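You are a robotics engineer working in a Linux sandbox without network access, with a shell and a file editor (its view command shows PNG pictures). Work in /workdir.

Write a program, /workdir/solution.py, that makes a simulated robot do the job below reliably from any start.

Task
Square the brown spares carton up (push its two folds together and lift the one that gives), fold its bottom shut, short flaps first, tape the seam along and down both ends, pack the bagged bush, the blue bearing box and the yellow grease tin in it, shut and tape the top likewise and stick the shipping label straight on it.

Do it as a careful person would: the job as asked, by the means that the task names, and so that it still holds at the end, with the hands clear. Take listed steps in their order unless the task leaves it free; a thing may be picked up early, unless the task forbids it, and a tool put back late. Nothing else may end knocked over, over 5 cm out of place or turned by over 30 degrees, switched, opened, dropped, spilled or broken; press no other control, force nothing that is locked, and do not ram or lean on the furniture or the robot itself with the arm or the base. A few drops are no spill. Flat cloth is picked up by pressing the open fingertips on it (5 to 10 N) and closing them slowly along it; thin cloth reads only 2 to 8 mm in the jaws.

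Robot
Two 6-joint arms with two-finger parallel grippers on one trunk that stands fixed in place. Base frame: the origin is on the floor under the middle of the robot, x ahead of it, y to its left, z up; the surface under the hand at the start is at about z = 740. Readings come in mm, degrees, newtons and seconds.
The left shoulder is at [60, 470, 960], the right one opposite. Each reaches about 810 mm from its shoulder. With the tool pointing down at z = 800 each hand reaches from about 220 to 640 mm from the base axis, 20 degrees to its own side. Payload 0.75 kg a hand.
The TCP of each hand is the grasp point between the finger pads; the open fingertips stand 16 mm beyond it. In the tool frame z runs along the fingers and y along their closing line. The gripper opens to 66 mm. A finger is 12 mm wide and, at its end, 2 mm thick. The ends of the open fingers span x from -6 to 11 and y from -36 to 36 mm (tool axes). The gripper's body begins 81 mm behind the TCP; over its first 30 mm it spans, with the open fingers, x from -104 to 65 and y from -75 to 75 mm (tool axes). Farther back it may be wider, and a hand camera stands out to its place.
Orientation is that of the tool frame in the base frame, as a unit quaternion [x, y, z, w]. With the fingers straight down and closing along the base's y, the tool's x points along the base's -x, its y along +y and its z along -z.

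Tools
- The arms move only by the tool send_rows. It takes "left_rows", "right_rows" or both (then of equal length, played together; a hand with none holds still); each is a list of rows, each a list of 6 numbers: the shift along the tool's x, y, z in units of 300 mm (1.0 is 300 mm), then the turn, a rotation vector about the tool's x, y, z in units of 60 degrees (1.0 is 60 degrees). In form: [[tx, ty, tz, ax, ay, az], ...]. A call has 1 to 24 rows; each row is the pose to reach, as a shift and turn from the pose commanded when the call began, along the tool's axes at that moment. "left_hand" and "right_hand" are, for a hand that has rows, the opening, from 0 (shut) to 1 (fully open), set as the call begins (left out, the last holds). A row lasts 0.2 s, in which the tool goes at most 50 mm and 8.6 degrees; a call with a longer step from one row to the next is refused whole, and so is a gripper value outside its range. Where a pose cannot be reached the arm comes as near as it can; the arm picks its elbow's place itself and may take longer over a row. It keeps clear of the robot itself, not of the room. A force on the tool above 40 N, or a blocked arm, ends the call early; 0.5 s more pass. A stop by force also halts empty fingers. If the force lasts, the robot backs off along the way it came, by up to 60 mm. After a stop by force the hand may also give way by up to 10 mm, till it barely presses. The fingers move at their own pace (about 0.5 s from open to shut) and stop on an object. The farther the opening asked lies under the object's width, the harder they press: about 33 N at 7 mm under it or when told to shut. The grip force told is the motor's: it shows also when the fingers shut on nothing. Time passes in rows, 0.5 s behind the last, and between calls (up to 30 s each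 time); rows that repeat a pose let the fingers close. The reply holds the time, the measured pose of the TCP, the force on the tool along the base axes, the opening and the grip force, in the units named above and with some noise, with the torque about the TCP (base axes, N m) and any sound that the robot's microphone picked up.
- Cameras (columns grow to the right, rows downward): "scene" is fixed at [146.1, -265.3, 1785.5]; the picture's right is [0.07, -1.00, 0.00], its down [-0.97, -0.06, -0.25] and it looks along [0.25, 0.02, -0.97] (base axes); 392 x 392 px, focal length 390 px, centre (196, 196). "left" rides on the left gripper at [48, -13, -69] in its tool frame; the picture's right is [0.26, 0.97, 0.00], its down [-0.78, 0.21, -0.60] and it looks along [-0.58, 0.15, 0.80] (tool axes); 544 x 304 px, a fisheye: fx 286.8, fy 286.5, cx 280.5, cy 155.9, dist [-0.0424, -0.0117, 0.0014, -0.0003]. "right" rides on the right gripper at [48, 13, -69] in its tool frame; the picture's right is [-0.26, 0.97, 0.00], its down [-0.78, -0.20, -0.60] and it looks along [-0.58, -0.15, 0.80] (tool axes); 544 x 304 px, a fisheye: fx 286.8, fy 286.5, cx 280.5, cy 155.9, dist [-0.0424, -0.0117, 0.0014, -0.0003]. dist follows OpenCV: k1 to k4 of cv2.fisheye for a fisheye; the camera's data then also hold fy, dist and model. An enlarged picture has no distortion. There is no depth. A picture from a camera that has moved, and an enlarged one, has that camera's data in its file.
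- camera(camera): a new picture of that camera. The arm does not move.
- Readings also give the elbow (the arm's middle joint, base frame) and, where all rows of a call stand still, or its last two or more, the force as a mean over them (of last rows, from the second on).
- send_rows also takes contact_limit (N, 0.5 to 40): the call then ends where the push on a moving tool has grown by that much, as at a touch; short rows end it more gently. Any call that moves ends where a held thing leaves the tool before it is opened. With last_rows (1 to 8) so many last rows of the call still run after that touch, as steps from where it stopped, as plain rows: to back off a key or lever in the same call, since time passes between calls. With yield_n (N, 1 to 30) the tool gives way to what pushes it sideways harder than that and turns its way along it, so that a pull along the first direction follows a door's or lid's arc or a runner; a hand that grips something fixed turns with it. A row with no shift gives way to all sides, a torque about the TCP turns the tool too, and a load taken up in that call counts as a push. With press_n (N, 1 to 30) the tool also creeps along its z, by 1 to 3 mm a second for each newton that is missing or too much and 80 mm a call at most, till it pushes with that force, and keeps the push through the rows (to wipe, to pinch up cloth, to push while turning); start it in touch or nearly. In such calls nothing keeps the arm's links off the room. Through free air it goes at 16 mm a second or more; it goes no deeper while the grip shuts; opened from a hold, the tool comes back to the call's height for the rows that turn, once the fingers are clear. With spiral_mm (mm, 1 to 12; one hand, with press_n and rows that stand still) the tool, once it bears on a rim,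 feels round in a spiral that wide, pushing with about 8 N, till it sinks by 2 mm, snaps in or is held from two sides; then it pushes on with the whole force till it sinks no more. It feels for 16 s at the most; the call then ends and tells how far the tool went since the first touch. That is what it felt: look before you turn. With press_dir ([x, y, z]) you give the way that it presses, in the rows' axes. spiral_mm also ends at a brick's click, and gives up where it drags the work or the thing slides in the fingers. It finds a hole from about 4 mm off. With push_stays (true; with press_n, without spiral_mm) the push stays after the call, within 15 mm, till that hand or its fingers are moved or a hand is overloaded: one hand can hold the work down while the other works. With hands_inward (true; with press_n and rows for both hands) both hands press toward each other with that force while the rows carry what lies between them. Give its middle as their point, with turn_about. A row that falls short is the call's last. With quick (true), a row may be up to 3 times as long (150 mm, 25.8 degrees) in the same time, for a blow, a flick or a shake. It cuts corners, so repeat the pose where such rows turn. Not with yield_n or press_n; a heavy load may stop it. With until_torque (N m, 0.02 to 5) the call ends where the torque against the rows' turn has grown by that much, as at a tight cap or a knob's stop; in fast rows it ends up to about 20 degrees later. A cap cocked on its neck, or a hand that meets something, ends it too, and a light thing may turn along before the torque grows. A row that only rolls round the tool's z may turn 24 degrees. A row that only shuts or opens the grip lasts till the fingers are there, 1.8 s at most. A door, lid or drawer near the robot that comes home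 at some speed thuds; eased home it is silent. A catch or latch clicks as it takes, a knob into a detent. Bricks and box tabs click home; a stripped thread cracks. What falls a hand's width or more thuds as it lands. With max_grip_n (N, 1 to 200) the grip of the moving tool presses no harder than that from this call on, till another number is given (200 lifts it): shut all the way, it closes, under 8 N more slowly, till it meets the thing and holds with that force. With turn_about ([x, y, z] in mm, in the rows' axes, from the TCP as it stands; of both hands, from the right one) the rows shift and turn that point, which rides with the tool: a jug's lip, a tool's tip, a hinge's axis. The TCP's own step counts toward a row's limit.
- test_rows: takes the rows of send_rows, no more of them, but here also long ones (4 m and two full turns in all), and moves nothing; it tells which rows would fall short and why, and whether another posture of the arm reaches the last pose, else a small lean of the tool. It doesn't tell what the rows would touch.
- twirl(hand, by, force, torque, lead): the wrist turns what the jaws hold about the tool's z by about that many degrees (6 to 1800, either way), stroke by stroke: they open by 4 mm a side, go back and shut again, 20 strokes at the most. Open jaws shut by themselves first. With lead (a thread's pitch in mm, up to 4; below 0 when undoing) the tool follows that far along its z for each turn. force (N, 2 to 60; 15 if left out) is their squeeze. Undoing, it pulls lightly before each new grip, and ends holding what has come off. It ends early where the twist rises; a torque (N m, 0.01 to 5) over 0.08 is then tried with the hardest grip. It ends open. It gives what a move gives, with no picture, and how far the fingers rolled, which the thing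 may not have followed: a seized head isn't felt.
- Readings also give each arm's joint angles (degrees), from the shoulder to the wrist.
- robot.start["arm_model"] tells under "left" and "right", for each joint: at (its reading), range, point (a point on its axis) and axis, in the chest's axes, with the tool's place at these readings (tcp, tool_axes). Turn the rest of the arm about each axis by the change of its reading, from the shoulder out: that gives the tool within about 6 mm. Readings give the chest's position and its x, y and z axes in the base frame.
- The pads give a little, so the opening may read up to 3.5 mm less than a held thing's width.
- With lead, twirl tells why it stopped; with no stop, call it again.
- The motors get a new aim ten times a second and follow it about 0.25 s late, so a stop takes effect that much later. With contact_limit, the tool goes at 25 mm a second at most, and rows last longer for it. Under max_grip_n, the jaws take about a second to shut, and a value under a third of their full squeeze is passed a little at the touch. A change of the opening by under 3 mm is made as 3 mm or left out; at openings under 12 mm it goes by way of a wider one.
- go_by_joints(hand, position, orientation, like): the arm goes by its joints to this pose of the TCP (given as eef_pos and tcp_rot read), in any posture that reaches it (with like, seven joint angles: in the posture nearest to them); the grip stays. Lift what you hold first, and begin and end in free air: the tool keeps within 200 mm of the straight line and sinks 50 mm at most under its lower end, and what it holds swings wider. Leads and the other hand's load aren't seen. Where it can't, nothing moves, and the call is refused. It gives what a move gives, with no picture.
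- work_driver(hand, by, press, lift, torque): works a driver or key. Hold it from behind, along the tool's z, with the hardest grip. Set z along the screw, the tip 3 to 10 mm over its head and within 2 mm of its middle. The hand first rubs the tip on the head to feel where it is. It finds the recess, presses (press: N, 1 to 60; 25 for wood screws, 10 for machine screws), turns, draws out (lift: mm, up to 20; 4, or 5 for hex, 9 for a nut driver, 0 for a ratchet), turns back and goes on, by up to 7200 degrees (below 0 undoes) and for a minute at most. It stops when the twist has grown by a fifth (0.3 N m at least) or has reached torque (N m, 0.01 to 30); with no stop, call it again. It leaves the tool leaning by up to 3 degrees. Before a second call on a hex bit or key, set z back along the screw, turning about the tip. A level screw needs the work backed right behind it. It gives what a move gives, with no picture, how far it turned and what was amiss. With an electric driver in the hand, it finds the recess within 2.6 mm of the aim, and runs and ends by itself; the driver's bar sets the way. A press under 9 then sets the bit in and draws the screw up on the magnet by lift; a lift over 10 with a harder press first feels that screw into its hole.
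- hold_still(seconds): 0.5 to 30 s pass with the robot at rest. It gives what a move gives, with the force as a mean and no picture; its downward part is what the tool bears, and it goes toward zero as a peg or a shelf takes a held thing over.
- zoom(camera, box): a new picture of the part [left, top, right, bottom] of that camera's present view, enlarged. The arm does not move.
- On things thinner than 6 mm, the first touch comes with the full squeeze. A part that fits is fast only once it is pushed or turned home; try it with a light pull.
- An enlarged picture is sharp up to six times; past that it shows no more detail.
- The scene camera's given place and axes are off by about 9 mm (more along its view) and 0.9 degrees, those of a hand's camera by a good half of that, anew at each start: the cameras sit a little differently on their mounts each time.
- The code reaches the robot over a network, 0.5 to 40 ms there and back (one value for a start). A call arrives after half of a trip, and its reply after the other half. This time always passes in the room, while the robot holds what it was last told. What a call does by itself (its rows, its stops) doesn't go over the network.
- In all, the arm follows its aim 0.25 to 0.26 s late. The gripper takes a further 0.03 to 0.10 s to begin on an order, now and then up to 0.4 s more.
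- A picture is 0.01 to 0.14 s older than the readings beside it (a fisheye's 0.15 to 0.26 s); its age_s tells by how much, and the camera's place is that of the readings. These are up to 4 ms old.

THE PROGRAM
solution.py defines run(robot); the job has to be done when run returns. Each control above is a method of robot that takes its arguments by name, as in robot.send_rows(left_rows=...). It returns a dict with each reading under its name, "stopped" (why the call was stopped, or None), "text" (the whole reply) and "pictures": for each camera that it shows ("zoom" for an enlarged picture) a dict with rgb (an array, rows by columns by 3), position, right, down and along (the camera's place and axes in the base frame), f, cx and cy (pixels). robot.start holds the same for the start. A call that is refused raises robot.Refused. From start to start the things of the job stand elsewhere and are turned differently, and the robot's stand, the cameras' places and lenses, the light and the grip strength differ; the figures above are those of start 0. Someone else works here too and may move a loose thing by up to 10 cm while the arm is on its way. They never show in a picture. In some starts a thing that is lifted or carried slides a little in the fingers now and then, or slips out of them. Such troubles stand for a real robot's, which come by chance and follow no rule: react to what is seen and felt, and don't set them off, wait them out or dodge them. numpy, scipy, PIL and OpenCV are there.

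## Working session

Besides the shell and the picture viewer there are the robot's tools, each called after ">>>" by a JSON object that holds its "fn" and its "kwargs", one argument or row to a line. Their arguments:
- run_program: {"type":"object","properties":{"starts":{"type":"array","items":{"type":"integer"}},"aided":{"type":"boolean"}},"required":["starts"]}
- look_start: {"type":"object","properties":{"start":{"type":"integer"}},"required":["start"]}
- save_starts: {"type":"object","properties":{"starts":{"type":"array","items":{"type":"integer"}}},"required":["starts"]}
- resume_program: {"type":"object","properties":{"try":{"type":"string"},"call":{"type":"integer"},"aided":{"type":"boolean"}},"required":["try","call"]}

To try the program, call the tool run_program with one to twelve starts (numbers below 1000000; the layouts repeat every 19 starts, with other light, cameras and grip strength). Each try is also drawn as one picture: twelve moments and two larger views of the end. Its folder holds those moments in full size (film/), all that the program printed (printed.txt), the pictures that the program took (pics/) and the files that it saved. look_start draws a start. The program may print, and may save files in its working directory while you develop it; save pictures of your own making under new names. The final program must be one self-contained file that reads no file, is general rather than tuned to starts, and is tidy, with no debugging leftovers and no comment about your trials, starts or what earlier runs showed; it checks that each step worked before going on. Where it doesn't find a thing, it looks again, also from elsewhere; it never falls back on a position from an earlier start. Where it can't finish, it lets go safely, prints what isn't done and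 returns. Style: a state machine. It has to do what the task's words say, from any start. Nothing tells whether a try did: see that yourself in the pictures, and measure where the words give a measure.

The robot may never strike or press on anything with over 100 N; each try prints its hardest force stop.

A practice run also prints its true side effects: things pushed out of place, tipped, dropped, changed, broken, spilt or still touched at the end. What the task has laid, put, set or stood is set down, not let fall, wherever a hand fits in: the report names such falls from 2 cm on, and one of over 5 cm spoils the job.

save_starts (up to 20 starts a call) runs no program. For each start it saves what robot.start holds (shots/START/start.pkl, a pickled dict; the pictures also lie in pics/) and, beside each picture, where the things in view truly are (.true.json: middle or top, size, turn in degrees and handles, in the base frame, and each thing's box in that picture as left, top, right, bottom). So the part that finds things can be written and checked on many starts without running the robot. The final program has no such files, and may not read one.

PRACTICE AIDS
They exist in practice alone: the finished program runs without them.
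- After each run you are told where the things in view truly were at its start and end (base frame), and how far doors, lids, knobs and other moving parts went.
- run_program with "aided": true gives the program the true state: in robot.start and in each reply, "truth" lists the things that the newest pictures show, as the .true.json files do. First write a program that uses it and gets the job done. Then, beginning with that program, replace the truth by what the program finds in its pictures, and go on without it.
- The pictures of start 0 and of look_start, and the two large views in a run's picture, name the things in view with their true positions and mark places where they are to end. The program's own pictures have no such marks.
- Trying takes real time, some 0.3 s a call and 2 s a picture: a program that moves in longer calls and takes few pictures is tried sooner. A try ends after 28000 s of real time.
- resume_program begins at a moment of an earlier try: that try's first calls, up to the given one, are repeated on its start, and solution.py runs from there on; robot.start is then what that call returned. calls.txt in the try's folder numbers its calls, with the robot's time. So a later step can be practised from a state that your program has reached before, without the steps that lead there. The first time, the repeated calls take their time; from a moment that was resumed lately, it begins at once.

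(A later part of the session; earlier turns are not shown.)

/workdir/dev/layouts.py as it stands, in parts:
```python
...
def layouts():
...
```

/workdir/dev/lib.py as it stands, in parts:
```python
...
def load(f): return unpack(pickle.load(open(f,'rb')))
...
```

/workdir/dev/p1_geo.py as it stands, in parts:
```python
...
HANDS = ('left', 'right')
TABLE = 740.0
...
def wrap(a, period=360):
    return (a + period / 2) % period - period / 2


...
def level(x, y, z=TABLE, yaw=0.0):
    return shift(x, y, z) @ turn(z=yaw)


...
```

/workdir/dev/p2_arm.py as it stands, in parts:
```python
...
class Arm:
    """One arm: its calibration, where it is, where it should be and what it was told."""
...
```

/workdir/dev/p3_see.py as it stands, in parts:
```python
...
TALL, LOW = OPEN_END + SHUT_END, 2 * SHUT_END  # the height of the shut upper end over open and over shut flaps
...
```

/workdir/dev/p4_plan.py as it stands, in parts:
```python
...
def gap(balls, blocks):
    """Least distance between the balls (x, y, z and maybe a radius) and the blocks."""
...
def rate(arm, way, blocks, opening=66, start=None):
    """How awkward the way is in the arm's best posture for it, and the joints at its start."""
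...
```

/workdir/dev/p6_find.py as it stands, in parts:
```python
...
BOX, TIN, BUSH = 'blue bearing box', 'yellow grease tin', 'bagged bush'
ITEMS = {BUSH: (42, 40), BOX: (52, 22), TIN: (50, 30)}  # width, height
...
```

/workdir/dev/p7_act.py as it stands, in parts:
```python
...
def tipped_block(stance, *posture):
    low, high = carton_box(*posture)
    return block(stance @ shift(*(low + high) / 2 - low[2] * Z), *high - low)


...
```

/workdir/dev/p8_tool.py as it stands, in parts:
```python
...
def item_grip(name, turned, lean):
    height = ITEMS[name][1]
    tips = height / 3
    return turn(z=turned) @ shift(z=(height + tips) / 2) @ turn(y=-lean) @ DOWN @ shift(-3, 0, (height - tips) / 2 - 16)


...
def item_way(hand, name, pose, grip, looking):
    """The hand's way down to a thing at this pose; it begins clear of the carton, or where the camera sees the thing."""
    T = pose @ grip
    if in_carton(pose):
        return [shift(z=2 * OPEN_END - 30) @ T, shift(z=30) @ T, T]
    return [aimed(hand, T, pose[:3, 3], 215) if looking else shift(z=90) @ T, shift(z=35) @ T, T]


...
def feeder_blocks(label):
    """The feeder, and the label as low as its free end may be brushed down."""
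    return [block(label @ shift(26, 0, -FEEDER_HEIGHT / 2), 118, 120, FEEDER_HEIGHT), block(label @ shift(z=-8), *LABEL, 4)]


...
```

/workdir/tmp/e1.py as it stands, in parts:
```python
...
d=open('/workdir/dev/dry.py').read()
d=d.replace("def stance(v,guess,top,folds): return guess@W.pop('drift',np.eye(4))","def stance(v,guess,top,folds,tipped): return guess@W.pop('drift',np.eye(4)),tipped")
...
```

```bash
cd /workdir && nproc && timeout 570 python3 dev/dry.py all | grep -vE "^(ASIDE|PLAN|STANCE|LABEL|CHOSE|NUDGE)" | cut -c1-200
```

```text
2
---- 0
END t 794 calls 497 [] {}
---- 1
END t 843 calls 534 [] {}
---- 2
END t 872 calls 560 [] {}
---- 3
END t 821 calls 520 [] {}
---- 4
END t 833 calls 537 [] {}
---- 5
END t 799 calls 501 [] {}
---- 6
END t 822 calls 519 [] {}
---- 7
TROUBLE pack the hands find no way to pack the rest | expect:117 < expect:37 < pack:2425
END t 433 calls 275 ['pack the bagged bush', 'shut and tape its top', 'stick the label on'] {'pack': 1}
---- 8
END t 828 calls 518 [] {}
---- 9
END t 793 calls 497 [] {}
---- 10
END t 855 calls 538 [] {}
---- 11
END t 854 calls 522 [] {}
---- 12
END t 870 calls 566 [] {}
---- 13
END t 793 calls 498 [] {}
---- 14
END t 815 calls 513 [] {}
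---- 15
END t 902 calls 587 [] {}
---- 16
END t 816 calls 515 [] {}
---- 17
END t 826 calls 517 [] {}
---- 18
END t 819 calls 518 [] {}
```

```bash
cd /workdir && tail -42 tmp/dry7/log.txt | cut -c1-170 | grep -v "CARRY right bagged bush 999" ; grep -n "BERTHS =" -B1 -A3 dev/p*.py; grep -c "CARRY" tmp/dry7/log.txt
```

```text
CARRY right bagged bush 57 [ 78.  41.  74. -30.  56.  79.] [  36.   17.   79.   24.   98. -121.]
CARRY right bagged bush 83 [72. 37. 82.  3. 33. -5.] [  36.   17.   79.   24.   98. -121.]
CARRY right bagged bush 75 [ 73.  49.  60. -28.  59.  69.] [  36.   17.   79.   24.   98. -121.]
CARRY right bagged bush 84 [ 66.  39.  78. -16.  38.  32.] [  36.   17.   79.   24.   98. -121.]
CARRY right bagged bush 70 [ 76.  25. 104. -29.  30.  54.] [  36.   17.   79.   24.   98. -121.]
CARRY left bagged bush 999
CARRY left bagged bush 999
CARRY left bagged bush 999
CARRY left bagged bush 999
CARRY left bagged bush 999
CARRY left bagged bush 999
CARRY left bagged bush 999
CARRY left bagged bush 999
CARRY left bagged bush 999
CARRY left bagged bush 999
CARRY left bagged bush 999
CARRY left bagged bush 999
TROUBLE pack the hands find no way to pack the rest | expect:117 < expect:37 < pack:2425
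END t 433 calls 275 ['pack the bagged bush', 'shut and tape its top', 'stick the label on'] {'pack': 1}
dev/p6_find.py-11-# their places in the carton: clear of the short flaps' sweep, and turned so that the hand has the most room between the walls
dev/p6_find.py:12:BERTHS = {BUSH: level(-28, 31, FLOOR, 127.5), BOX: level(30, 0, FLOOR, 315), TIN: level(-28, -36, FLOOR, 232.5)}
dev/p6_find.py-13-LABEL, FEEDER_HEIGHT = V(114, 76), 75.0
dev/p6_find.py-14-GUN_LEVEL, GUN_MIDDLE = TABLE + 29, V(-30, -10, 0)
dev/p6_find.py-15-GUN_HUB, GUN_ROLL = drum_faces(35.8, 23.4, 24.2), drum_faces(53.1, -24, 24.6)
313
```

```bash
cd /workdir && cat dev/drypatch.py; grep -vE "CARRY right bagged|^#|CHOSE|   gun" tmp/dry7/log.txt | cut -c1-150 | uniq -c | tail -60; python3 -c "
import pickle;T=pickle.load(open('dev/layouts.pkl','rb'))[7]
for n,t in T.items():
    if 'flap' not in n and 'wall' not in n: print(n,t['centre'],t['yaw'])"
```

```text
_h=open('/workdir/dev/lib.py').read(); exec(_h[_h.index('def why'):],globals())
def _choose(arm,make,options,blocks,opening=66,*a,f=choose):
    options=list(options)
    try: return f(arm,make,options,blocks,opening,*a)
    except Trouble:
        for o in options[:24]: say('WHY',V(*o),why(arm,make(*o),blocks,opening))
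        raise
globals().update(choose=_choose,TRIES=1)
def _ps(rig,place,table,blocks,loose,f=plan_squaring):
    pickle.dump((place,table,blocks,loose),open('ps.pkl','wb')); return f(rig,place,table,blocks,loose)
globals().update(plan_squaring=_ps)
globals().update(HANDLE=(-1,99))
      1    ITEM yellow [444. 146.]
     12 CARRY left bagged bush 999
      1 CARRY right yellow grease tin 999
      1 CARRY right yellow grease tin 58 [ 75.  31.  92. -25.  34.  47.] [ 46.  20.  75. -17. 107. 142.]
      1 CARRY right yellow grease tin 63 [ 75.  34.  87. -23.  37.  47.] [ 46.  20.  75. -17. 107. 142.]
      1 CARRY right yellow grease tin 71 [ 77.  30.  94. -26.  34.  51.] [ 46.  20.  75. -17. 107. 142.]
      1 CARRY right yellow grease tin 63 [ 67.  29.  97.   9.  27. -15.] [ 46.  20.  75. -17. 107. 142.]
      1 CARRY right yellow grease tin 60 [ 72.  32.  91. -23.  34.  44.] [ 46.  20.  75. -17. 107. 142.]
      1 CARRY right yellow grease tin 65 [ 73.  35.  85. -22.  37.  43.] [ 46.  20.  75. -17. 107. 142.]
      1 CARRY right yellow grease tin 69 [ 76.  38.  81. -22.  39.  45.] [ 46.  20.  75. -17. 107. 142.]
      1 CARRY right yellow grease tin 70 [ 77.  27.  99. -28.  32.  52.] [ 46.  20.  75. -17. 107. 142.]
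      1 CARRY right yellow grease tin 66 [ 68.  32.  92.   7.  29. -13.] [ 46.  20.  75. -17. 107. 142.]
      1 CARRY right yellow grease tin 72 [ 74.  39.  79. -21.  40.  42.] [ 46.  20.  75. -17. 107. 142.]
      1 CARRY right yellow grease tin 91 [ 68.  25. 104.   8.  24. -13.] [ 46.  20.  75. -17. 107. 142.]
      1 CARRY right yellow grease tin 66 [ 69.  28.  99.   6.  26. -11.] [ 46.  20.  75. -17. 107. 142.]
      1 CARRY right yellow grease tin 68 [ 71.  36.  83. -20.  37.  39.] [ 46.  20.  75. -17. 107. 142.]
      1 CARRY right yellow grease tin 54 [ 81.  41.  75. -31.  56.  81.] [ 46.  20.  75. -17. 107. 142.]
      1 CARRY right yellow grease tin 62 [ 70.  33.  89. -21.  34.  40.] [ 46.  20.  75. -17. 107. 142.]
      1 CARRY right yellow grease tin 119 [ 85.  40.  77. -31.  58.  86.] [ 46.  20.  75. -17. 107. 142.]
      1 CARRY right yellow grease tin 71 [70. 31. 94.  5. 28. -9.] [ 46.  20.  75. -17. 107. 142.]
      1 CARRY right yellow grease tin 78 [ 76.  41.  74. -21.  43.  44.] [ 46.  20.  75. -17. 107. 142.]
      1 CARRY right yellow grease tin 77 [ 72.  40.  77. -19.  40.  39.] [ 46.  20.  75. -17. 107. 142.]
      1 CARRY right yellow grease tin 74 [ 69.  35.  86.   6.  32. -10.] [ 46.  20.  75. -17. 107. 142.]
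      1 CARRY right yellow grease tin 83 [ 74.  42.  72. -20.  43.  41.] [ 46.  20.  75. -17. 107. 142.]
      1 CARRY right yellow grease tin 72 [ 69.  37.  81. -18.  37.  36.] [ 46.  20.  75. -17. 107. 142.]
      1 CARRY right yellow grease tin 77 [71. 34. 88.  4. 30. -7.] [ 46.  20.  75. -17. 107. 142.]
      1 CARRY right yellow grease tin 999
      1 CARRY right yellow grease tin 82 [ 69.  41.  74. -18.  40.  35.] [ 46.  20.  75. -17. 107. 142.]
      1 CARRY right yellow grease tin 118 [ 85.  36.  83. -33.  55.  88.] [ 46.  20.  75. -17. 107. 142.]
      1 CARRY right yellow grease tin 999
      1 CARRY right yellow grease tin 68 [ 75.  47.  62. -28.  59.  72.] [ 46.  20.  75. -17. 107. 142.]
      1 CARRY right yellow grease tin 84 [69. 38. 80.  5. 34. -9.] [ 46.  20.  75. -17. 107. 142.]
      2 CARRY right yellow grease tin 999
      1 CARRY right yellow grease tin 86 [72. 37. 82.  3. 33. -5.] [ 46.  20.  75. -17. 107. 142.]
      1 CARRY right yellow grease tin 999
      1 CARRY right yellow grease tin 82 [ 66.  39.  78. -16.  38.  32.] [ 46.  20.  75. -17. 107. 142.]
      5 CARRY right yellow grease tin 999
      1 CARRY right yellow grease tin 56 [ 78.  41.  74. -30.  56.  79.] [ 46.  20.  75. -17. 107. 142.]
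      3 CARRY right yellow grease tin 999
      1 CARRY right yellow grease tin 69 [ 76.  25. 104. -29.  30.  54.] [ 46.  20.  75. -17. 107. 142.]
      1 CARRY right yellow grease tin 73 [ 73.  49.  60. -28.  59.  69.] [ 46.  20.  75. -17. 107. 142.]
      1 CARRY left yellow grease tin 22 [43. 31. 82. -0. 67. 13.] [56. 30. 86. -0. 64. 11.]
      1 CARRY right yellow grease tin 999
      1 ASIDE yellow grease tin left [444. 146.] [320.  80.] True
      1 CARRY left yellow grease tin 22 [43. 31. 82. -0. 67. 13.] [56. 30. 86. -0. 64. 11.]
      1    ITEM yellow [444. 146.]
      1 == pack #246 t 395
      1    ITEM bagged [479.  24.]
      1    ITEM yellow [320.  80.]
      3 CARRY left bagged bush 999
      2 CARRY right yellow grease tin 58 [ 75.  31.  92. -25.  34.  47.] [ 46.  20.  75. -17. 107. 142.]
      1    ITEM yellow [320.  80.]
      1 == check_packed #269 t 427
      1    PACKED yellow grease tin True
      1    ITEM yellow [ 364. -230.]
      1 == pack #272 t 430
      1    ITEM bagged [479.  24.]
     12 CARRY left bagged bush 999
      1 TROUBLE pack the hands find no way to pack the rest | expect:117 < expect:37 < pack:2425
      1 END t 433 calls 275 ['pack the bagged bush', 'shut and tape its top', 'stick the label on'] {'pack': 1}
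brown spares carton [420.0, -145.0, 742.0] -90.0
bagged bush [479.0, 24.0, 760.0] 2.0Traceback (most recent call last):
  File "<string>", line 4, in <module>
    if 'flap' not in n and 'wall' not in n: print(n,t['centre'],t['yaw'])
                                                    ~^^^^^^^^^^
KeyError: 'centre'
```

```bash
cd /workdir && grep -n "def tipped_block" -A14 dev/p7_act.py; grep -n "def open_carton" -A8 dev/p*.py;  grep -n "def work_room" -A8 dev/p*.py; grep -n "def carton_block" -A4 dev/p*.py; grep -n "^ELBOW_ROOM\|ELBOW_ROOM =" dev/p*.py; grep -E "STANCE|PLAN" tmp/dry7/log.txt | head -5
```

```text
237:def tipped_block(stance, *posture):
238-    low, high = carton_box(*posture)
239-    return block(stance @ shift(*(low + high) / 2 - low[2] * Z), *high - low)
240-
241-
242-def open_carton(stance, height):
243-    """The walls with their upright flaps, as obstacles."""
244-    middle = stance @ shift(z=height / 2)
245-    return [block(middle @ shift(*side * V(x, y)), *size, height) for side in (1, -1)
246-            for x, y, size in (((WIDTH + CARD) / 2, 0, (CARD, LENGTH)), (0, (LENGTH + CARD) / 2, (WIDTH, CARD)))]
247-
248-
249-def work_room(stance):
250-    """Balls that fill the room which the work at the standing carton takes on the table."""
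251-    return np.pad(grid(stance @ shift(z=20), 2 * BACK + 30, 2 * END + 110, 20).reshape(-1, 3), ((0, 0), (0, 1)))
dev/p7_act.py:242:def open_carton(stance, height):
dev/p7_act.py-243-    """The walls with their upright flaps, as obstacles."""
dev/p7_act.py-244-    middle = stance @ shift(z=height / 2)
dev/p7_act.py-245-    return [block(middle @ shift(*side * V(x, y)), *size, height) for side in (1, -1)
dev/p7_act.py-246-            for x, y, size in (((WIDTH + CARD) / 2, 0, (CARD, LENGTH)), (0, (LENGTH + CARD) / 2, (WIDTH, CARD)))]
dev/p7_act.py-247-
dev/p7_act.py-248-
dev/p7_act.py-249-def work_room(stance):
dev/p7_act.py-250-    """Balls that fill the room which the work at the standing carton takes on the table."""
dev/p7_act.py:249:def work_room(stance):
dev/p7_act.py-250-    """Balls that fill the room which the work at the standing carton takes on the table."""
dev/p7_act.py-251-    return np.pad(grid(stance @ shift(z=20), 2 * BACK + 30, 2 * END + 110, 20).reshape(-1, 3), ((0, 0), (0, 1)))
dev/p7_act.py-252-
dev/p7_act.py-253-
dev/p7_act.py-254-def plan_stance(rig, table, blocks):
dev/p7_act.py-255-    """Where the carton should stand, so that it has room and the hands can turn it."""
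dev/p7_act.py-256-    best = np.inf, None
dev/p7_act.py-257-    for rank, (x, y, yaw) in enumerate(STANCES):
dev/p7_act.py:227:def carton_block(stance, height):
dev/p7_act.py-228-    return block(stance @ shift(z=height / 2), 2 * BACK, 2 * END, height)
dev/p7_act.py-229-
dev/p7_act.py-230-
dev/p7_act.py-231-def carton_box(top, folds, tipped):
dev/p7_act.py:10:ELBOW_ROOM = 14.0  # the least gap between a loose thing and the work
STANCE plan [ 370. -185.] 30 32
PLAN [ 420. -145.    0.] -> [ 420. -145.    0.] 75 room, cost (25, 80)
```

```bash
cd /workdir && cat dev/p7_act.py
```

```text
# ---------------------------------------------------------------- squaring the carton
# The flat carton's frame lies on the table under its front wall's middle. Its folds are at y = 120 and y = -290.

SIDE = {'left': 1, 'right': -1}
LEFT_FOLD, RIGHT_FOLD = LENGTH / 2, -LENGTH / 2 - WIDTH
FOLD_FINGER = V(-5.4, 0, 5)  # where the right hand's fingers meet their fold
INSET = -11.0  # the hands work a little toward the robot, away from the label's feeder
ELBOW_ROOM = 14.0  # the least gap between a loose thing and the work
OVERBEND = 135.0  # the corner angle from which the carton springs back to square


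def tips_at(point, along, closing):
    """The pose whose fingertips have their middle at the point."""
    return facing(point, along, closing) @ shift(-3, 0, -16)


def flat_frame(place):
    return level(*place[:2], TABLE, place[2])


def tube_block(place, angle):
    low, high = -LENGTH / 2 - WIDTH * max(cos(angle), 0), LENGTH / 2 - WIDTH * min(cos(angle), 0)
    height = WIDTH * sin(angle) + 2 * CARD
    return block(flat_frame(place) @ shift(0, (low + high) / 2, height / 2), 2 * OPEN_END, high - low + 2 * CARD, height)


def stop_at(flat, y, z, lean=24):
    """The left fingertips as a stop for the left fold."""
    return flat @ shift(INSET + 0.45 * (24 - lean), y, z) @ turn(x=-lean) @ turn(z=-90) @ DOWN @ shift(2, 0, -16)


def pusher_at(flat, y, z, lean=0):
    """The right fingers against the right fold."""
    return flat @ shift(INSET, y, z) @ turn(x=lean) @ turn(z=90) @ DOWN @ shift(*-FOLD_FINGER)


def pusher_on_arc(flat, angle):
    """The right fingers against the right fold of the carton that is open by this angle."""
    return pusher_at(flat, -LENGTH / 2 - WIDTH * cos(angle), WIDTH * sin(angle) + 2 * CARD,
                     np.interp(angle, [40, 80, 110, OVERBEND], [0, -25, -25, -30]))


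def squaring_ways(flat, slide):
    """Each hand's way in outline, where the half open carton is slid this far to the right."""
    pushed, slid = flat @ shift(y=8), flat @ shift(y=8 - slide)
    return {'left': [stop_at(flat, LEFT_FOLD + 25, 140), stop_at(flat, LEFT_FOLD + 5, 12), stop_at(pushed, LEFT_FOLD, 8),
                     stop_at(slid, LEFT_FOLD, 8, 35), stop_at(slid, LEFT_FOLD, 11, 50), stop_at(slid, LEFT_FOLD + 70, 90, 50)],
            'right': [pusher_at(flat, RIGHT_FOLD - 25, 180), pusher_at(flat, RIGHT_FOLD - 12, 14), pusher_on_arc(pushed, 45),
                      *(pusher_on_arc(slid, angle) for angle in (45, 80, 110, OVERBEND))]}


def squaring_sweep(place, slide):
    """Balls that fill the room which carton and hands take in the squaring."""
    flat, slid = flat_frame(place), flat_frame(place) @ shift(y=8 - slide)
    frames = [(flat, FLAT), (flat @ shift(y=8), 45), (slid, 45), (slid, 90), (slid, OVERBEND)]
    ways = squaring_ways(flat, slide)
    return np.vstack([carried(frame @ TUBES[angle][0], TUBES[angle][1]) for frame, angle in frames]
                     + [hand_hull(T, 36) for T in ways['left'][1:5] + ways['right'][1:2]])


TUBES = {angle: (shift(z=-TABLE) @ lying(0, 0, 0, angle), skin(panels(angle).reshape(4, 2, 3, 4, 3)[:, 1].reshape(-1, 4, 3), 45))
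         for angle in (FLAT, 45, 90, OVERBEND)}


def drag_sweep(place, goal):
    pose, points = TUBES[FLAT]
    return np.vstack([carried(flat_frame(place + (goal - place) * t) @ pose, points) for t in (0.25, 0.5, 0.75, 1)])


def drag_room(place, blocks):
    """How near the flat carton may come to the blocks when it is dragged from this place."""
    return min(gap(drag_sweep(place, place), blocks), 15) - 5


def plan_squaring(rig, place, table, blocks, loose):
    """Where the flat carton has to be dragged for the squaring, and how far it is then slid when half open.

    The loose things (each with a price and its blocks) can be moved out of the way."""
    blocks, pose, points = [TRUNK, *blocks], *TUBES[FLAT]
    least, options = drag_room(place, blocks), []
    yaws = {place[2]} | {yaw for yaw in (0, 10) if abs(yaw - place[2]) > 3}
    for goal in [place] + [V(*goal) for goal in itertools.product(range(300, 441, 10), range(-265, -39, 10), yaws)]:
        flat, grace = flat_frame(goal), 10 * (goal is place)
        if (norm((apply(flat, Y * LEFT_FOLD) - SHOULDER['left'])[:2]) < 665 + grace and gap(drag_sweep(place, goal), blocks) > least
                and inside(table, carried(flat @ pose, points)).min() > -25 - grace):
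            effort = 40 * (goal is not place) + norm(goal[:2] - place[:2]) / 3 + 15 * (abs(goal[2] - place[2]) > 3) + abs(goal[2] - place[2])
            options += [(effort + slide / 4, goal, slide) for slide in range(0, 136, 5 if goal is place else 20)]
    best = np.inf, None
    for cost, goal, slide in sorted(options, key=lambda option: option[0]):
        if cost > best[0] - 28:
            break
        sweep, spare = squaring_sweep(goal, slide), 6 * (goal is not place)  # a drag misses its goal by a little
        room = gap(sweep, blocks) - spare
        cost += 3 * max(0, 25 - room) + sum(price for price, parts in loose if gap(sweep, parts) - spare < ELBOW_ROOM)
        if room > 2 - 0.7 * spare and cost < best[0] - 28:
            cost += sum(rate(rig.arm[hand], way, blocks, 36)[0] for hand, way in squaring_ways(flat_frame(goal), slide or spare).items()) / 2
            if cost < best[0]:
                best = cost, (goal, slide)
                note = round(room), round(cost)  # DEV
    expect(best[1], 'there is no room to square the carton')
    say('PLAN', place, '->', *best[1], 'room, cost', note)  # DEV
    return best[1]


def plan_drag(rig, place, goal, blocks):
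    """Each hand's way and its first joints, to draw the flat carton to the goal; None if there are none.

    The right fingertips press on the carton; to turn it, the left ones help."""
    start, end = flat_frame(place), flat_frame(goal)
    options = {'right': [(0, -WIDTH / 2, lean, 0, flip) for lean in (0, 20) for flip in (1, -1)]}
    if abs(goal[2] - place[2]) > 3:
        options = {'left': itertools.product((0, -35, -70), (75, 50, 25), (30, 42, 54), (-65,), (1,)),
                   'right': [(0, -190, lean, 0, flip) for lean in (0, 20) for flip in (1, -1)]}

    def make(x, y, lean, toward, flip):
        tips = shift(x, y) @ turn(z=toward) @ tips_at(Z * (12 + 5 * sin(lean)), V(sin(lean), 0, -cos(lean)), flip * Y)
        return [shift(z=z) @ frame @ tips for frame, z in ((start, 80), (start, 15), (start, 0), (end, 0), (end, 20), (end, 80))]

    best = {hand: best_of(rig.arm[hand], make, options[hand], blocks) for hand in options}
    say('CHOSE drag', goal, *[(round(min(c, 999)), o) for c, o, q in best.values()])  # DEV
    if all(q is not None for _, _, q in best.values()) and gap(drag_sweep(place, goal), blocks) > drag_room(place, blocks):
        return {hand: (make(*option), q) for hand, (_, option, q) in best.items()}
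    return None


def drag_flat(rig, place, goal, blocks):
    """Draw the flat carton to the goal, or to a stop on the way there; returns where it should now lie."""
    halfway = (place + goal)[:2] / 2
    stops = goal, V(*halfway, goal[2]), V(*place[:2], goal[2]), V(*halfway, place[2])
    stop, plan = next(((stop, plan) for stop in stops if (plan := plan_drag(rig, place, stop, blocks))), (None, None))
    expect(plan, 'the arms find no clear way to drag the carton')
    ways = {hand: way for hand, (way, _) in plan.items()}
    for hand, (_, q) in plan.items():
        travel(rig, hand, q, blocks)
    rig.move({hand: way[1] for hand, way in ways.items()}, grip=dict.fromkeys(ways, 66))
    rig.move({hand: way[2] for hand, way in ways.items()}, step=6)
    rig.stay(ways, push=dict.fromkeys(ways, -8 * Z))
    legs = {hand: (way[3] - way[2])[:3, 3] for hand, way in ways.items()}
    rig.move({hand: [way[3]] * 3 for hand, way in ways.items()}, step=8, swing=2,
             push={hand: 3 * leg / max(norm(leg), 4) - 8 * Z for hand, leg in legs.items()})
    rig.settle(ways, 3.5)
    show(rig, 'dragged', ways)  # DEV
    rig.stay(ways, 2, push=dict.fromkeys(ways, -6 * Z))
    rig.move({hand: way[4] for hand, way in ways.items()}, step=8, push=dict.fromkeys(ways, NO_PUSH))
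    rig.move({hand: way[5] for hand, way in ways.items()})
    return stop


def pop_open(rig, flat):
    """Push the flat carton's folds together and lift the right one; returns its frame as the fingers felt it."""
    def corner(hand):
        return apply(inv(flat) @ rig.pose(hand), V(-2, 0, 16) if hand == 'left' else FOLD_FINGER)

    def together(force, down):
        return {hand: flat[:3, :3] @ V(0, -SIDE[hand] * force, -down[i]) for i, hand in enumerate(HANDS)}

    rig.move({'left': stop_at(flat, LEFT_FOLD + 5, 14), 'right': pusher_at(flat, RIGHT_FOLD - 12, 24)}, step=25, grip=dict.fromkeys(HANDS, 36))
    rig.settle(HANDS)
    rig.move({'left': stop_at(flat, LEFT_FOLD + 5, 2), 'right': pusher_at(flat, RIGHT_FOLD - 12, 14)}, step=4)
    floor = min(corner('left')[2] - 1, 5)
    rig.move({'left': stop_at(flat, LEFT_FOLD + 5, floor), 'right': pusher_at(flat, RIGHT_FOLD + 13, 14)}, step=4, push={'left': -6 * Z})
    left, right = (corner(hand)[1] for hand in HANDS)
    say('   folds', corner('left'), corner('right'))  # DEV
    rig.move({'left': [stop_at(flat, left, floor)] * 4, 'right': pusher_at(flat, right, 14)}, push=together(8, (6, 0)))
    rig.move({'right': pusher_at(flat, right, 28)}, step=6)
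    rig.stay(HANDS, 6, push=together(20, (7, 1)))
    say('   20N', corner('left'), corner('right'))  # DEV
    rig.move({'right': pusher_at(flat, right + 3, 74)}, step=6)
    for force in (24, 27, 30):
        say('   up', corner('left'), corner('right'))  # DEV
        if corner('left')[1] - corner('right')[1] < left - right - 13:
            return flat @ shift(y=right - RIGHT_FOLD)
        rig.stay(HANDS, 2, push=together(force, (6, force / 7)))
    raise Trouble('neither fold of the carton gives')


def square_carton(rig, place, angle, slide, blocks):
    """Open the carton that lies at this corner angle and bend it past square, so that it stays; returns its new place."""
    flat = flat_frame(place)
    for hand, way in squaring_ways(flat, slide).items():
        travel(rig, hand, choose(rig.arm[hand], lambda: way, [()], blocks, 36)[1], blocks + [tube_block(place, angle)])

    def toward(force, down=0):
        return flat[:3, :3] @ V(0, force, -down)

    def arc(first, last):
        return [pusher_on_arc(flat, a) for a in np.linspace(first, last, int(abs(last - first) / 7) + 2)[1:]]

    if angle < 15:
        flat, angle = pop_open(rig, flat), 25
        rig.move({'left': [rig.aim('left')] * 2, 'right': pusher_on_arc(flat, angle)}, push={'left': toward(-5, 6), 'right': toward(5, 1)})
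    else:
        low = shift(z=-20) @ pusher_on_arc(flat, angle)
        rig.move({'left': stop_at(flat, LEFT_FOLD + 8, 10), 'right': shift(*toward(-30)) @ low}, step=20, grip=dict.fromkeys(HANDS, 36))
        rig.move({'left': stop_at(flat, LEFT_FOLD, 6), 'right': low}, step=8)
    middle = max(angle, 45)
    rig.move({'left': stop_at(flat, LEFT_FOLD, 6), 'right': arc(angle, middle)}, step=15, push={'left': toward(-2), 'right': toward(2)})
    flat = flat @ shift(y=-slide)
    rig.move({'left': stop_at(flat, LEFT_FOLD, 8, 35), 'right': pusher_on_arc(flat, middle)}, step=12)
    rig.move({'left': stop_at(flat, LEFT_FOLD, 11, 50), 'right': pusher_on_arc(flat, max(middle, 65))}, step=12, push={'left': toward(-3), 'right': toward(3)})
    rig.move({'right': arc(max(middle, 65), 98)}, step=15, push={'right': toward(3, 2)})
    rig.stay(['right'], push={'right': toward(3, 9)})
    show(rig, '98')  # DEV
    rig.move({'left': stop_at(flat, LEFT_FOLD + 70, 90, 50)}, step=20, push={'left': NO_PUSH})
    travel(rig, 'left', parked(rig.arm['left']), blocks + [tube_block(V(*flat[:2, 3], place[2]), 98)])
    show(rig, 'alone', ['right'])  # DEV
    rig.move({'right': arc(98, OVERBEND)}, step=15, push={'right': toward(1, 5)})
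    show(rig, '135', ['right'])  # DEV
    rig.stay(['right'], 6, push={'right': toward(14, 24)})
    show(rig, 'pressed', ['right'])  # DEV
    rig.stay(['right'], push={'right': toward(1, 3)})
    rig.move({'right': arc(OVERBEND, 45)}, step=12, push={'right': NO_PUSH})
    return V(*flat[:2, 3], place[2])


# ---------------------------------------------------------------- handling the squared carton

# x, y and yaw of stances at which the left hand reaches the far flap and the right one the seam's left end; the best first
STANCES = [(355, -185, 29), (370, -185, 30), (350, -205, 27), (338, -195, 26), (385, -185, 31), (375, -165, 32), (365, -215, 31),
           (335, -200, 23), (400, -180, 32), (322, -200, 23), (325, -215, 21)]
TURNING_JAWS = {'left': 0, 'right': 50}
TAG = {}  # DEV


def carton_block(stance, height):
    return block(stance @ shift(z=height / 2), 2 * BACK, 2 * END, height)


def carton_box(top, folds, tipped):
    """The lowest and the highest corner of the carton, from its walls' middle."""
    near, far, down, up = extents(top, folds, tipped)
    return V(-near, -END, -down), V(far, END, up)


def tipped_block(stance, *posture):
    low, high = carton_box(*posture)
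    return block(stance @ shift(*(low + high) / 2 - low[2] * Z), *high - low)


def open_carton(stance, height):
    """The walls with their upright flaps, as obstacles."""
    middle = stance @ shift(z=height / 2)
    return [block(middle @ shift(*side * V(x, y)), *size, height) for side in (1, -1)
            for x, y, size in (((WIDTH + CARD) / 2, 0, (CARD, LENGTH)), (0, (LENGTH + CARD) / 2, (WIDTH, CARD)))]


def work_room(stance):
    """Balls that fill the room which the work at the standing carton takes on the table."""
    return np.pad(grid(stance @ shift(z=20), 2 * BACK + 30, 2 * END + 110, 20).reshape(-1, 3), ((0, 0), (0, 1)))


def plan_stance(rig, table, blocks):
    """Where the carton should stand, so that it has room and the hands can turn it."""
    best = np.inf, None
    for rank, (x, y, yaw) in enumerate(STANCES):
        stance = level(x, y, TABLE, yaw)
        points = grid(stance @ shift(z=50), 2 * BACK, 2 * END, 11).reshape(-1, 3)
        cost = (3 * rank + 3 * max(0, 30 - gap(points, [TRUNK, *blocks])) + 3 * max(0, 15 - gap(work_room(stance), blocks))
                + 1.5 * max(0, 10 - inside(table, points).min()))
        for start, posture in ((level(x - 15, y - 50), (TALL, OPEN, -90)), (stance, (LOW, OPEN, -180))):
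            if cost < best[0]:
                cost += sum(entry[0] - 25 for entry in plan_turn(rig, start, stance, posture, -posture[2], blocks).values()) / 2
        if cost < best[0]:
            best = cost, stance
    expect(best[1] is not None, 'there is no room to stand the carton up')
    say('STANCE plan', best[1][:2, 3], round(heading(best[1])), round(best[0]))  # DEV
    return best[1]


def turning_frames(start, end, posture, angle, blocks):
    """Poses of the carton's middle on its way to the end, lifted clear of the table, the trunk and the blocks."""
    points = skin(box_faces(*carton_box(*posture)))
    shares, swing = np.linspace(0, 1, max(abs(angle) // 15, 3) + 1), wrap(heading(end) - heading(start))
    choices = sorted(itertools.product(range(0, 49, 12), [0], range(20, 101, 10)), key=lambda by: by[0] + by[2] / 2)
    frames, lifts = [], []
    for t in shares:
        T = level(*start[:2, 3] * (1 - t) + end[:2, 3] * t, 0, heading(start) + swing * t) @ turn(y=angle * t)
        T[2, 3] = TABLE - carried(T, points)[:, 2].min()
        frames.append(T)
        lifts.append(next((by for least in (18, 8, 0) for by in choices if gap(carried(shift(*by) @ T, points), [TRUNK, *blocks]) > least), choices[0]))
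    lifts = np.maximum(ndimage.maximum_filter1d(lifts, 3, 0) - 10, np.maximum(lifts, np.outer(20 + 10 * sin(180 * shares), Z)))
    return frames[:1] + [shift(*by) @ T for by, T in zip(lifts, frames)] + frames[-1:], np.r_[0, shares, 1]


def plan_turn(rig, start, end, posture, angle, blocks):
    """For each hand the cost, the way and its first joints, to bring the carton (by its top, folds and tipping) to the end, tipped by the angle.

    The right hand's two fingertips turn it about its length; the left hand's shut fingers roll along as its bearing."""
    swing = wrap(heading(end) - heading(start))
    frames, shares = turning_frames(start, end, posture, angle, blocks)
    spot = {0: (0, 20), 180: (0, -30)}.get(angle, (-20 * sin(angle) * (posture[0] == LOW), 30))  # x and z of the hands on the end walls

    def whole(hand, way):
        before, after = (shift(*frames[i][:3, 1] * SIDE[hand] * 25) @ way[i] for i in (0, -1))
        return [shift(z=70) @ before, before] + way + [after, shift(z=70) @ after]

    def bearing_way(lean, aside, roll):
        hand = turn(z=heading(start) + swing / 2 + aside) @ facing((0, 0, -2), V(0, -cos(lean), -sin(lean)), X)
        return whole('left', [shift(*apply(T, V(spot[0], END + 3 * sin(lean), spot[1]))) @ hand @ turn(z=roll - angle * t) @ shift(-3, 0, -16)
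                              for T, t in zip(frames, shares)])

    def turning_way(roll, first, last, flip):
        leans = first + (last - first) * shares
        return whole('right', [T @ tips_at(V(spot[0], -END - 5 * abs(sin(lean)), spot[1]),
                                           Y * cos(lean) - V(sin(roll), 0, cos(roll)) * sin(lean), flip * V(cos(roll), 0, -sin(roll)))
                               for T, lean in zip(frames, leans)])

    if angle > 135:
        turnings = [(roll, first, -last, flip) for roll in (0, -15, 15) for first, last in ((15, 25), (25, 30), (28, 36)) for flip in (1, -1)]
    else:
        turnings = [(roll - angle / 2, lean, lean, flip) for roll in (15, 0, -15, -28) for lean in (15, 23, 30) for flip in (1, -1)]
    plan = {}
    for hand, make, options in (('left', bearing_way, itertools.product((22, 30), (0, -15), range(0, 360, 45))), ('right', turning_way, turnings)):
        cost, option, q = best_of(rig.arm[hand], make, options, blocks, TURNING_JAWS[hand])
        plan[hand] = cost, make(*option), q
        TAG[hand] = option  # DEV
    return plan


def turn_carton(rig, start, end, plan, blocks):
    """Squeeze the carton by its end walls, turn it as planned and set it down."""
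    say('CHOSE turn', *[(round(c), TAG[h], q.round()) for h, (c, w, q) in plan.items()])  # DEV
    ways = {hand: way for hand, (_, way, _) in plan.items()}
    rig.grip(TURNING_JAWS, 2)
    for hand in HANDS:
        travel(rig, hand, plan[hand][2], blocks)

    def squeeze(stance, force):
        return {hand: -SIDE[hand] * force * stance[:3, 1] for hand in HANDS}

    rig.move({hand: ways[hand][1] for hand in HANDS})
    rig.move({hand: ways[hand][2] for hand in HANDS}, step=8)
    rig.stay(HANDS, 4, push=squeeze(start, 14))
    show(rig, 'squeeze')  # DEV
    span = sum(SIDE[hand] * (rig.pose(hand) - rig.aim(hand))[:3, 3] @ start[:3, 1] for hand in HANDS)
    expect(abs(span) < 16, 'the hands do not feel the carton between them')
    rig.move({hand: ways[hand][3:-3] for hand in HANDS}, step=16, swing=4.5, push=squeeze(end, 14))
    show(rig, 'turned')  # DEV
    rig.move({hand: shift(z=-2) @ ways[hand][-3] for hand in HANDS}, step=6)
    rig.stay(HANDS, 2, push=squeeze(end, 0))
    rig.move({hand: ways[hand][-2:] for hand in HANDS}, step=20)


# ---------------------------------------------------------------- the flaps
# top is the height of the carton's upper face once its flaps are shut.

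def short_flap(side, top, fold, radius):
    """A point on a short flap's outer face, and the way into that face."""
    normal = V(0, side * cos(fold), sin(fold))
    return V(0, side * (LENGTH / 2 - radius * sin(fold)), top - 2 * CARD + radius * cos(fold)) + CARD * normal, -normal


def upright_flaps(stance, top):
    return [block(stance @ shift(side * (WIDTH + CARD) / 2, 0, top - CARD + FLAP / 2), CARD, LENGTH - 6, FLAP) for side in (1, -1)]


def fold_short_flaps(rig, stance, top, blocks):
    """Lay both short flaps over at once, so that their pushes cancel."""
    ways = {}
    rig.grip(dict.fromkeys(HANDS, 30), 2)
    for hand, side in SIDE.items():
        def make(lean, flip):
            points = [short_flap(side, top, fold, 70 - fold / 20)[0] + V(0, side * 5 * cos(fold), 5 * sin(lean) * sin(fold))
                      for fold in (-15, 10, 30, 50, 70, 90)]
            way = [stance @ tips_at(point, V(0, -side * sin(lean), -cos(lean)), flip * side * X) for point in points]
            return [shift(z=50) @ way[0]] + way + way[-2:1:-1] + [shift(*stance[:3, 1] * side * 30 + Z * 70) @ way[2]]

        option, q = choose(rig.arm[hand], make, [(30, 1), (40, 1), (50, 1), (15, -1), (25, -1), (35, -1)], blocks, 30)
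        ways[hand] = make(*option)
        travel(rig, hand, q, blocks + [carton_block(stance, top + FLAP)])

    def push(fold, force):
        return {hand: force * stance[:3, :3] @ short_flap(side, top, fold, 0)[1] for hand, side in SIDE.items()}

    rig.move({hand: ways[hand][1] for hand in HANDS})
    rig.move({hand: ways[hand][2] for hand in HANDS}, step=12, push=push(10, 3))
    rig.move({hand: ways[hand][3:7] for hand in HANDS}, step=13, push=push(90, 4.5))
    show(rig, 'shorts')  # DEV
    rig.move({hand: ways[hand][7:] for hand in HANDS}, step=30, push=push(0, 0))


def crease_short_flap(rig, stance, top, side, blocks):
    """Pinch a short flap against its wall with the right hand, so that it springs back only to level."""
    def pose(inner, opening, flip):
        return stance @ tips_at(V(0, inner[1] + side * (opening / 2 + 1), inner[2]), -Z, flip * Y)

    def make(flip):
        points = [short_flap(side, top, fold, 54)[0] for fold in (35, 50, 70, 90)]
        way = [pose(point, 66, flip) for point in [points[0] + 35 * Z] + points[1:]]
        way += [pose(V(0, side * (END + room - opening - 1), top - 2 * CARD - depth), opening, flip)
                for opening, room, depth in ((66, 4, 15), (48, 3, 26), (30, 1, 28), (11, 0, 28))]
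        return way + [way[-2], shift(z=140) @ way[-2]]

    option, q = choose(rig.arm['right'], make, [(1,), (-1,)], blocks)
    way = make(*option)
    travel(rig, 'right', q, blocks + [carton_block(stance, top + 33)] + upright_flaps(stance, top))
    rig.grip({'right': 66}, 2)
    rig.move({'right': way[1:5]}, step=10, push={'right': -5 * Z})
    show(rig, 'down', ['right'])  # DEV
    for T, opening, force in zip(way[5:8], (48, 30, 0), (5, 2, 0)):
        with suppress(Trouble):  # a flap that gives in the jaws counts as a lost load
            rig.move({'right': T}, step=6, grip={'right': opening}, push={'right': -force * Z})
    if rig.width('right') > 12:
        rig.grip({'right': 0})
    show(rig, 'pinch', ['right'])  # DEV
    pinched = rig.width('right')
    rig.move({'right': way[8:]}, step=20, grip={'right': 40})
    expect(4.5 < pinched < 13, 'the short flap was not pinched to its wall')


def fold_long_flaps(rig, stance, top, blocks):
    """Lay both long flaps over at once, so that their pushes cancel; the left hand ends holding both down."""
    hinge = V(WIDTH / 2 + 8, top + 3)  # about which the fingertips swing

    def radius(fold):
        return np.interp(fold, [0, 35, 90], [68, 64, 72])

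    def pose(hand, lean, x, y, z):
        return stance @ tips_at(V(x, y, z), V(0, -SIDE[hand] * sin(lean), -cos(lean)), SIDE[hand] * X)

    def on_flap(hand, lean, fold):
        x, z = hinge + radius(fold) * V(-sin(fold), cos(fold))
        return pose(hand, lean, SIDE[hand] * x, 30 - SIDE[hand] * 20, z)

    def handover(lean):
        return [on_flap('left', lean, fold) for fold in (70, 50, 30)] + [
            pose('left', lean, x, y, top + z) for x, y, z in ((50, 70, 95), (14, 85, 80), (14, 85, 30), (0, 85, 3))]

    def make(hand, lean):
        way = [on_flap(hand, lean, fold) for fold in (-16, 10, 30, 50, 70, 90)]
        return [shift(*stance[:3, 1] * SIDE[hand] * 20 + 55 * Z) @ way[0]] + way + (handover(lean) if hand == 'left' else [])

    def reached(hand):
        """The flap's angle; less where the fingertips have slid toward its hinge."""
        x, _, z = apply(inv(stance) @ rig.pose(hand), V(3, 0, 16))
        arm = V(z - hinge[1], hinge[0] - SIDE[hand] * x)
        return bearing(arm) - 1.2 * max(0, radius(bearing(arm)) - 12 - norm(arm))

    leans, joints = choose_both(rig, make, {'left': (43, 48, 55), 'right': (48, 55)}, blocks)
    rig.grip(dict.fromkeys(HANDS, 0), 2)
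    for hand in HANDS:
        travel(rig, hand, joints[hand], blocks + [carton_block(stance, top + FLAP)])
    rig.move({hand: on_flap(hand, leans[hand], -16) for hand in HANDS})
    fold, extra = -5, dict.fromkeys(HANDS, 0.0)  # the inward force that each soft arm needs besides, to keep up
    for _ in range(16):
        goal = min(fold + 15, 90)
        force = 4.5 + goal / 30
        rig.move({hand: [on_flap(hand, leans[hand], goal)] * 2 for hand in HANDS}, step=10, push={
            hand: stance[:3, :3] @ V(-side * (force * cos(goal) + extra[hand]), 0, -force * sin(goal) - 3 * cos(goal)) for hand, side in SIDE.items()})
        fold = min(map(reached, HANDS))
        say('   long %.0f -> %.0f %.0f' % (goal, *map(reached, HANDS)), 'extra', V(*extra.values()), *[apply(inv(stance) @ rig.pose(h), V(3, 0, 16)) - top * Z for h in HANDS])  # DEV
        if goal == 90 and fold > 85:
            break
        for hand, side in SIDE.items():
            extra[hand] = np.clip(extra[hand] + side * (rig.pose(hand) - rig.aim(hand))[:3, 3] @ stance[:3, 0] / 10, -3, 6)
    expect(fold > 85, 'a long flap does not go down')
    show(rig, 'longs')  # DEV
    way = handover(leans['left'])
    rig.move({'left': way[:5]}, step=25, push={'left': NO_PUSH})
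    rig.move({'left': way[4:5] * 2 + way[5:6]}, step=12, grip={'left': 66}, push={'left': -1.5 * stance[:3, 0]})
    rig.move({'left': way[6]}, step=8, push={'left': -4 * Z})
    rig.stay(['left'], push={'left': -12 * Z})
    rig.move({'right': shift(*stance[:3, :3] @ V(-50, -50, 80)) @ rig.aim('right')}, push={'right': NO_PUSH})
    show(rig, 'hold')  # DEV
    x, _, z = (inv(stance) @ (rig.pose('left') - rig.aim('left')))[:3, 3]
    expect(abs(x) < 20 and abs(z) < 9, 'the long flaps do not lie flat')
```

```bash
cd /workdir && cat > tmp/t.py <<'E'
exec(open('/workdir/dev/lib.py').read())
say=lambda *a:None
L=pickle.load(open('dev/layouts.pkl','rb'))
from multiprocessing import Pool
def one(S):
    T=L[S]; l=T['shipping label']; Lb=level(*l['centre'],l['yaw']+90)
    st=level(370,-185,TABLE,30)
    blocks=feeder_blocks(Lb)+[tipped_block(st,LOW,np.zeros(4),0)]
    arms={h:Arm(h) for h in HANDS}
    out=['layout %d label %s items %s'%(S,l['centre'][:2],[T[n]['centre'][:2] for n in ITEMS])]
    for x in range(620,219,-30):
        row=''
        for y in range(330,-121,-30):
            pose=level(x,y)
            if gap(np.r_[x,y,TABLE+20,24][None],blocks)<0: row+=' # '; continue
            c=''
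            for h in HANDS:
                ok='.'
                for k,lean in zip('0123456',(0,15,30,45,55)):
                    if any(rate(arms[h],item_way(h,BUSH,pose,item_grip(BUSH,t,lean),True),blocks,66)[1] is not None for t in range(0,360,30)): ok=k; break
                c+=ok
            row+=c+' '
        out.append('%d %s'%(x,row))
    return '\n'.join(out)
with Pool(2) as p:
    for r in p.map(one,[7,10]): print(r)
E
time python3 tmp/t.py
```

```text
layout 7 label [550.0, 80.0] items [[479.0, 24.0], [333.0, 129.0], [444.0, 146.0]]
620 0. 0. 1. 1. 1. 1.  #  #  #  #  #  # .. .. .. .. 
590 0. 0. 0. 0. 0. 1.  #  #  #  #  #  # .. .. .. .. 
560 0. 0. 0. 0. 0. 0.  #  #  #  #  #  # .. .. .1 .1 
530 0. 0. 0. 0. 0. 0.  #  #  #  #  #  # .. .. .1 .0 
500 0. 0. 0. 0. 0. 0.  #  #  #  #  # .. .1 3. .0 .. 
470 0. 0. 0. 0. 0. 0. 0. 0. 0. 0. 2. 4. 2. 3. .. .. 
440 0. 0. 0. 0. 0. 0. 0. 04 03 0. 0. 1. 2. ..  #  # 
410 0. 0. 0. 0. 0. 0. 0. 03 02 01 03 1.  #  #  #  # 
380 0. 0. 0. 0. 0. 04 03 02 02 01 02 1.  #  #  #  # 
350 0. 0. 0. 0. 0. 03 03 02 01 01 00 22  #  #  #  # 
320 0. 0. 0. 0. 0. 03 02 02 01 00 00 11 2.  #  #  # 
290 0. 0. 0. 0. 0. 0. 02 01 01 00 00 00 22 ..  #  # 
260 0. 0. 0. 0. 03 03 02 01 01 00 00 00 1. 22  #  # 
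230 0. 0. 0. 0. 0. 0. 02 01 00 00 00 00 0. 2. ..  # 
layout 10 label [600.0, -20.0] items [[431.0, 41.0], [551.0, 107.0], [454.0, 125.0]]
620 0. 0. 1. 1. 1. 1. 2. 2. 2.  #  #  #  #  #  # .. 
590 0. 0. 0. 0. 0. 1. 1. 1. 2.  #  #  #  #  #  # .. 
560 0. 0. 0. 0. 0. 0. 0. 1. 1.  #  #  #  #  #  # .. 
530 0. 0. 0. 0. 0. 0. 0. 0. 1. 1. 2. 2. .. .. .. .0 
500 0. 0. 0. 0. 0. 0. 0. 0. 0. 1. 1. 2. 21 3. .0 .. 
470 0. 0. 0. 0. 0. 0. 0. 0. 0. 0. 1. 1. 2. 3. .. .. 
440 0. 0. 0. 0. 0. 0. 0. 04 03 0. 0. 1. 2. ..  #  # 
410 0. 0. 0. 0. 0. 0. 0. 03 02 01 03 1.  #  #  #  # 
380 0. 0. 0. 0. 0. 04 03 02 02 01 02 1.  #  #  #  # 
350 0. 0. 0. 0. 0. 03 03 02 01 01 00 22  #  #  #  # 
320 0. 0. 0. 0. 0. 03 02 02 01 00 00 11 2.  #  #  # 
290 0. 0. 0. 0. 0. 0. 02 01 01 00 00 00 22 ..  #  # 
260 0. 0. 0. 0. 03 03 02 01 01 00 00 00 1. 22  #  # 
230 0. 0. 0. 0. 0. 0. 02 01 00 00 00 00 0. 2. ..  # 
real	0m6.828s
user	0m12.942s
sys	0m0.051s
```

```bash
cd /workdir && cat > tmp/t.py <<'E'
exec(open('/workdir/dev/lib.py').read())
say=lambda *a:None
L=pickle.load(open('dev/layouts.pkl','rb'))
import re
for S in range(19):
    T=L[S]; l=T['shipping label']; Lb=level(*l['centre'],l['yaw']+90)
    m=re.search(r'STANCE plan \[ *([-\d.]+) +([-\d.]+)\] (\d+)',open(f'tmp/dry{S}/log.txt').read()); st=level(float(m[1]),float(m[2]),TABLE,float(m[3]))
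    blocks=feeder_blocks(Lb)+[tipped_block(st,LOW,np.zeros(4),0)]
    arms={h:Arm(h) for h in HANDS}
    o=[]
    for n in ITEMS:
        pose=level(*T[n]['centre'][:2],TABLE,wrap(T[n]['yaw'],90)*(n==BOX))
        c=[min(rate(arms[h],item_way(h,n,pose,item_grip(n,t,lean),True),blocks,66)[0] for t in range(0,360,90 if n==BOX else 30) for h in HANDS) for lean in (0,15,30,45)]
        o.append('%s %s'%(pose[:2,3].astype(int),np.minimum(c,999).astype(int)))
    print(S,st[:2,3],*o)
E
time python3 tmp/t.py
```

```text
0 [ 355. -185.] [295  28] [15 12 18 19] [350 136] [12 14 18 17] [474 160] [10 12 17 18]
1 [ 350. -205.] [269 177] [11 19 20 23] [232 -16] [ 14  63 999 999] [282  89] [10 13 33 18]
2 [ 338. -195.] [319 103] [10 12 18 18] [318   8] [999 999  37  51] [414 170] [10 12 17 18]
3 [ 385. -185.] [327 292] [11 17 21 20] [441 125] [43 12 42 48] [447 219] [10 12 19 18]
4 [ 355. -185.] [350 161] [10 13 19 19] [393 317] [12 17 30 20] [508 260] [10 12 18 19]
5 [ 370. -185.] [473 161] [10 12 17 18] [450  46] [47 82 38 24] [334  78] [10 12 17 18]
6 [ 355. -185.] [402   0] [999 999 110 177] [260  67] [14 17 20 42] [333 157] [10 14 19 18]
7 [ 370. -185.] [479  24] [999 999 999 999] [333 129] [11 13 18 19] [444 146] [10 12 16 18]
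8 [ 355. -185.] [329   3] [999  94  34  28] [396 -95] [999 999 999 999] [284 150] [11 15 19 19]
9 [ 355. -185.] [343  62] [10 12 17 19] [235  46] [48 42 20 18] [375 186] [10 15 18 15]
10 [ 400. -180.] [431  41] [21 16 21 22] [551 107] [999  27  26  85] [454 125] [11 12 17 18]
11 [ 400. -180.] [462  65] [21 14 22 22] [306  42] [14 12 17 25] [328 162] [10 16 19 19]
12 [ 325. -215.] [275  37] [ 13  12  77 999] [240 118] [17 29 68 51] [332 224] [11 18 20 19]
13 [ 355. -185.] [369 117] [10 12 19 18] [284 238] [13 18 22 23] [261  49] [10 15 18 18]
14 [ 370. -185.] [ 594 -177] [999  44 109  78] [340  -8] [999 999  51  45] [468 214] [10 12 17 18]
15 [ 355. -185.] [311 337] [12 18 22 20] [373 262] [38 27 63 61] [337 143] [12 13 19 38]
16 [ 355. -185.] [390 -87] [999 999 999 999] [437  65] [19 16 26 35] [299 -51] [999 999 999 999]
17 [ 370. -185.] [307 -25] [999 999  61  34] [303 199] [12 18 21 23] [389  65] [10 12 17 18]
18 [ 355. -185.] [367  85] [10 12 18 19] [273 157] [11 17 19 22] [394 191] [10 13 18 19]
real	0m7.174s
user	0m7.301s
sys	0m0.048s
```

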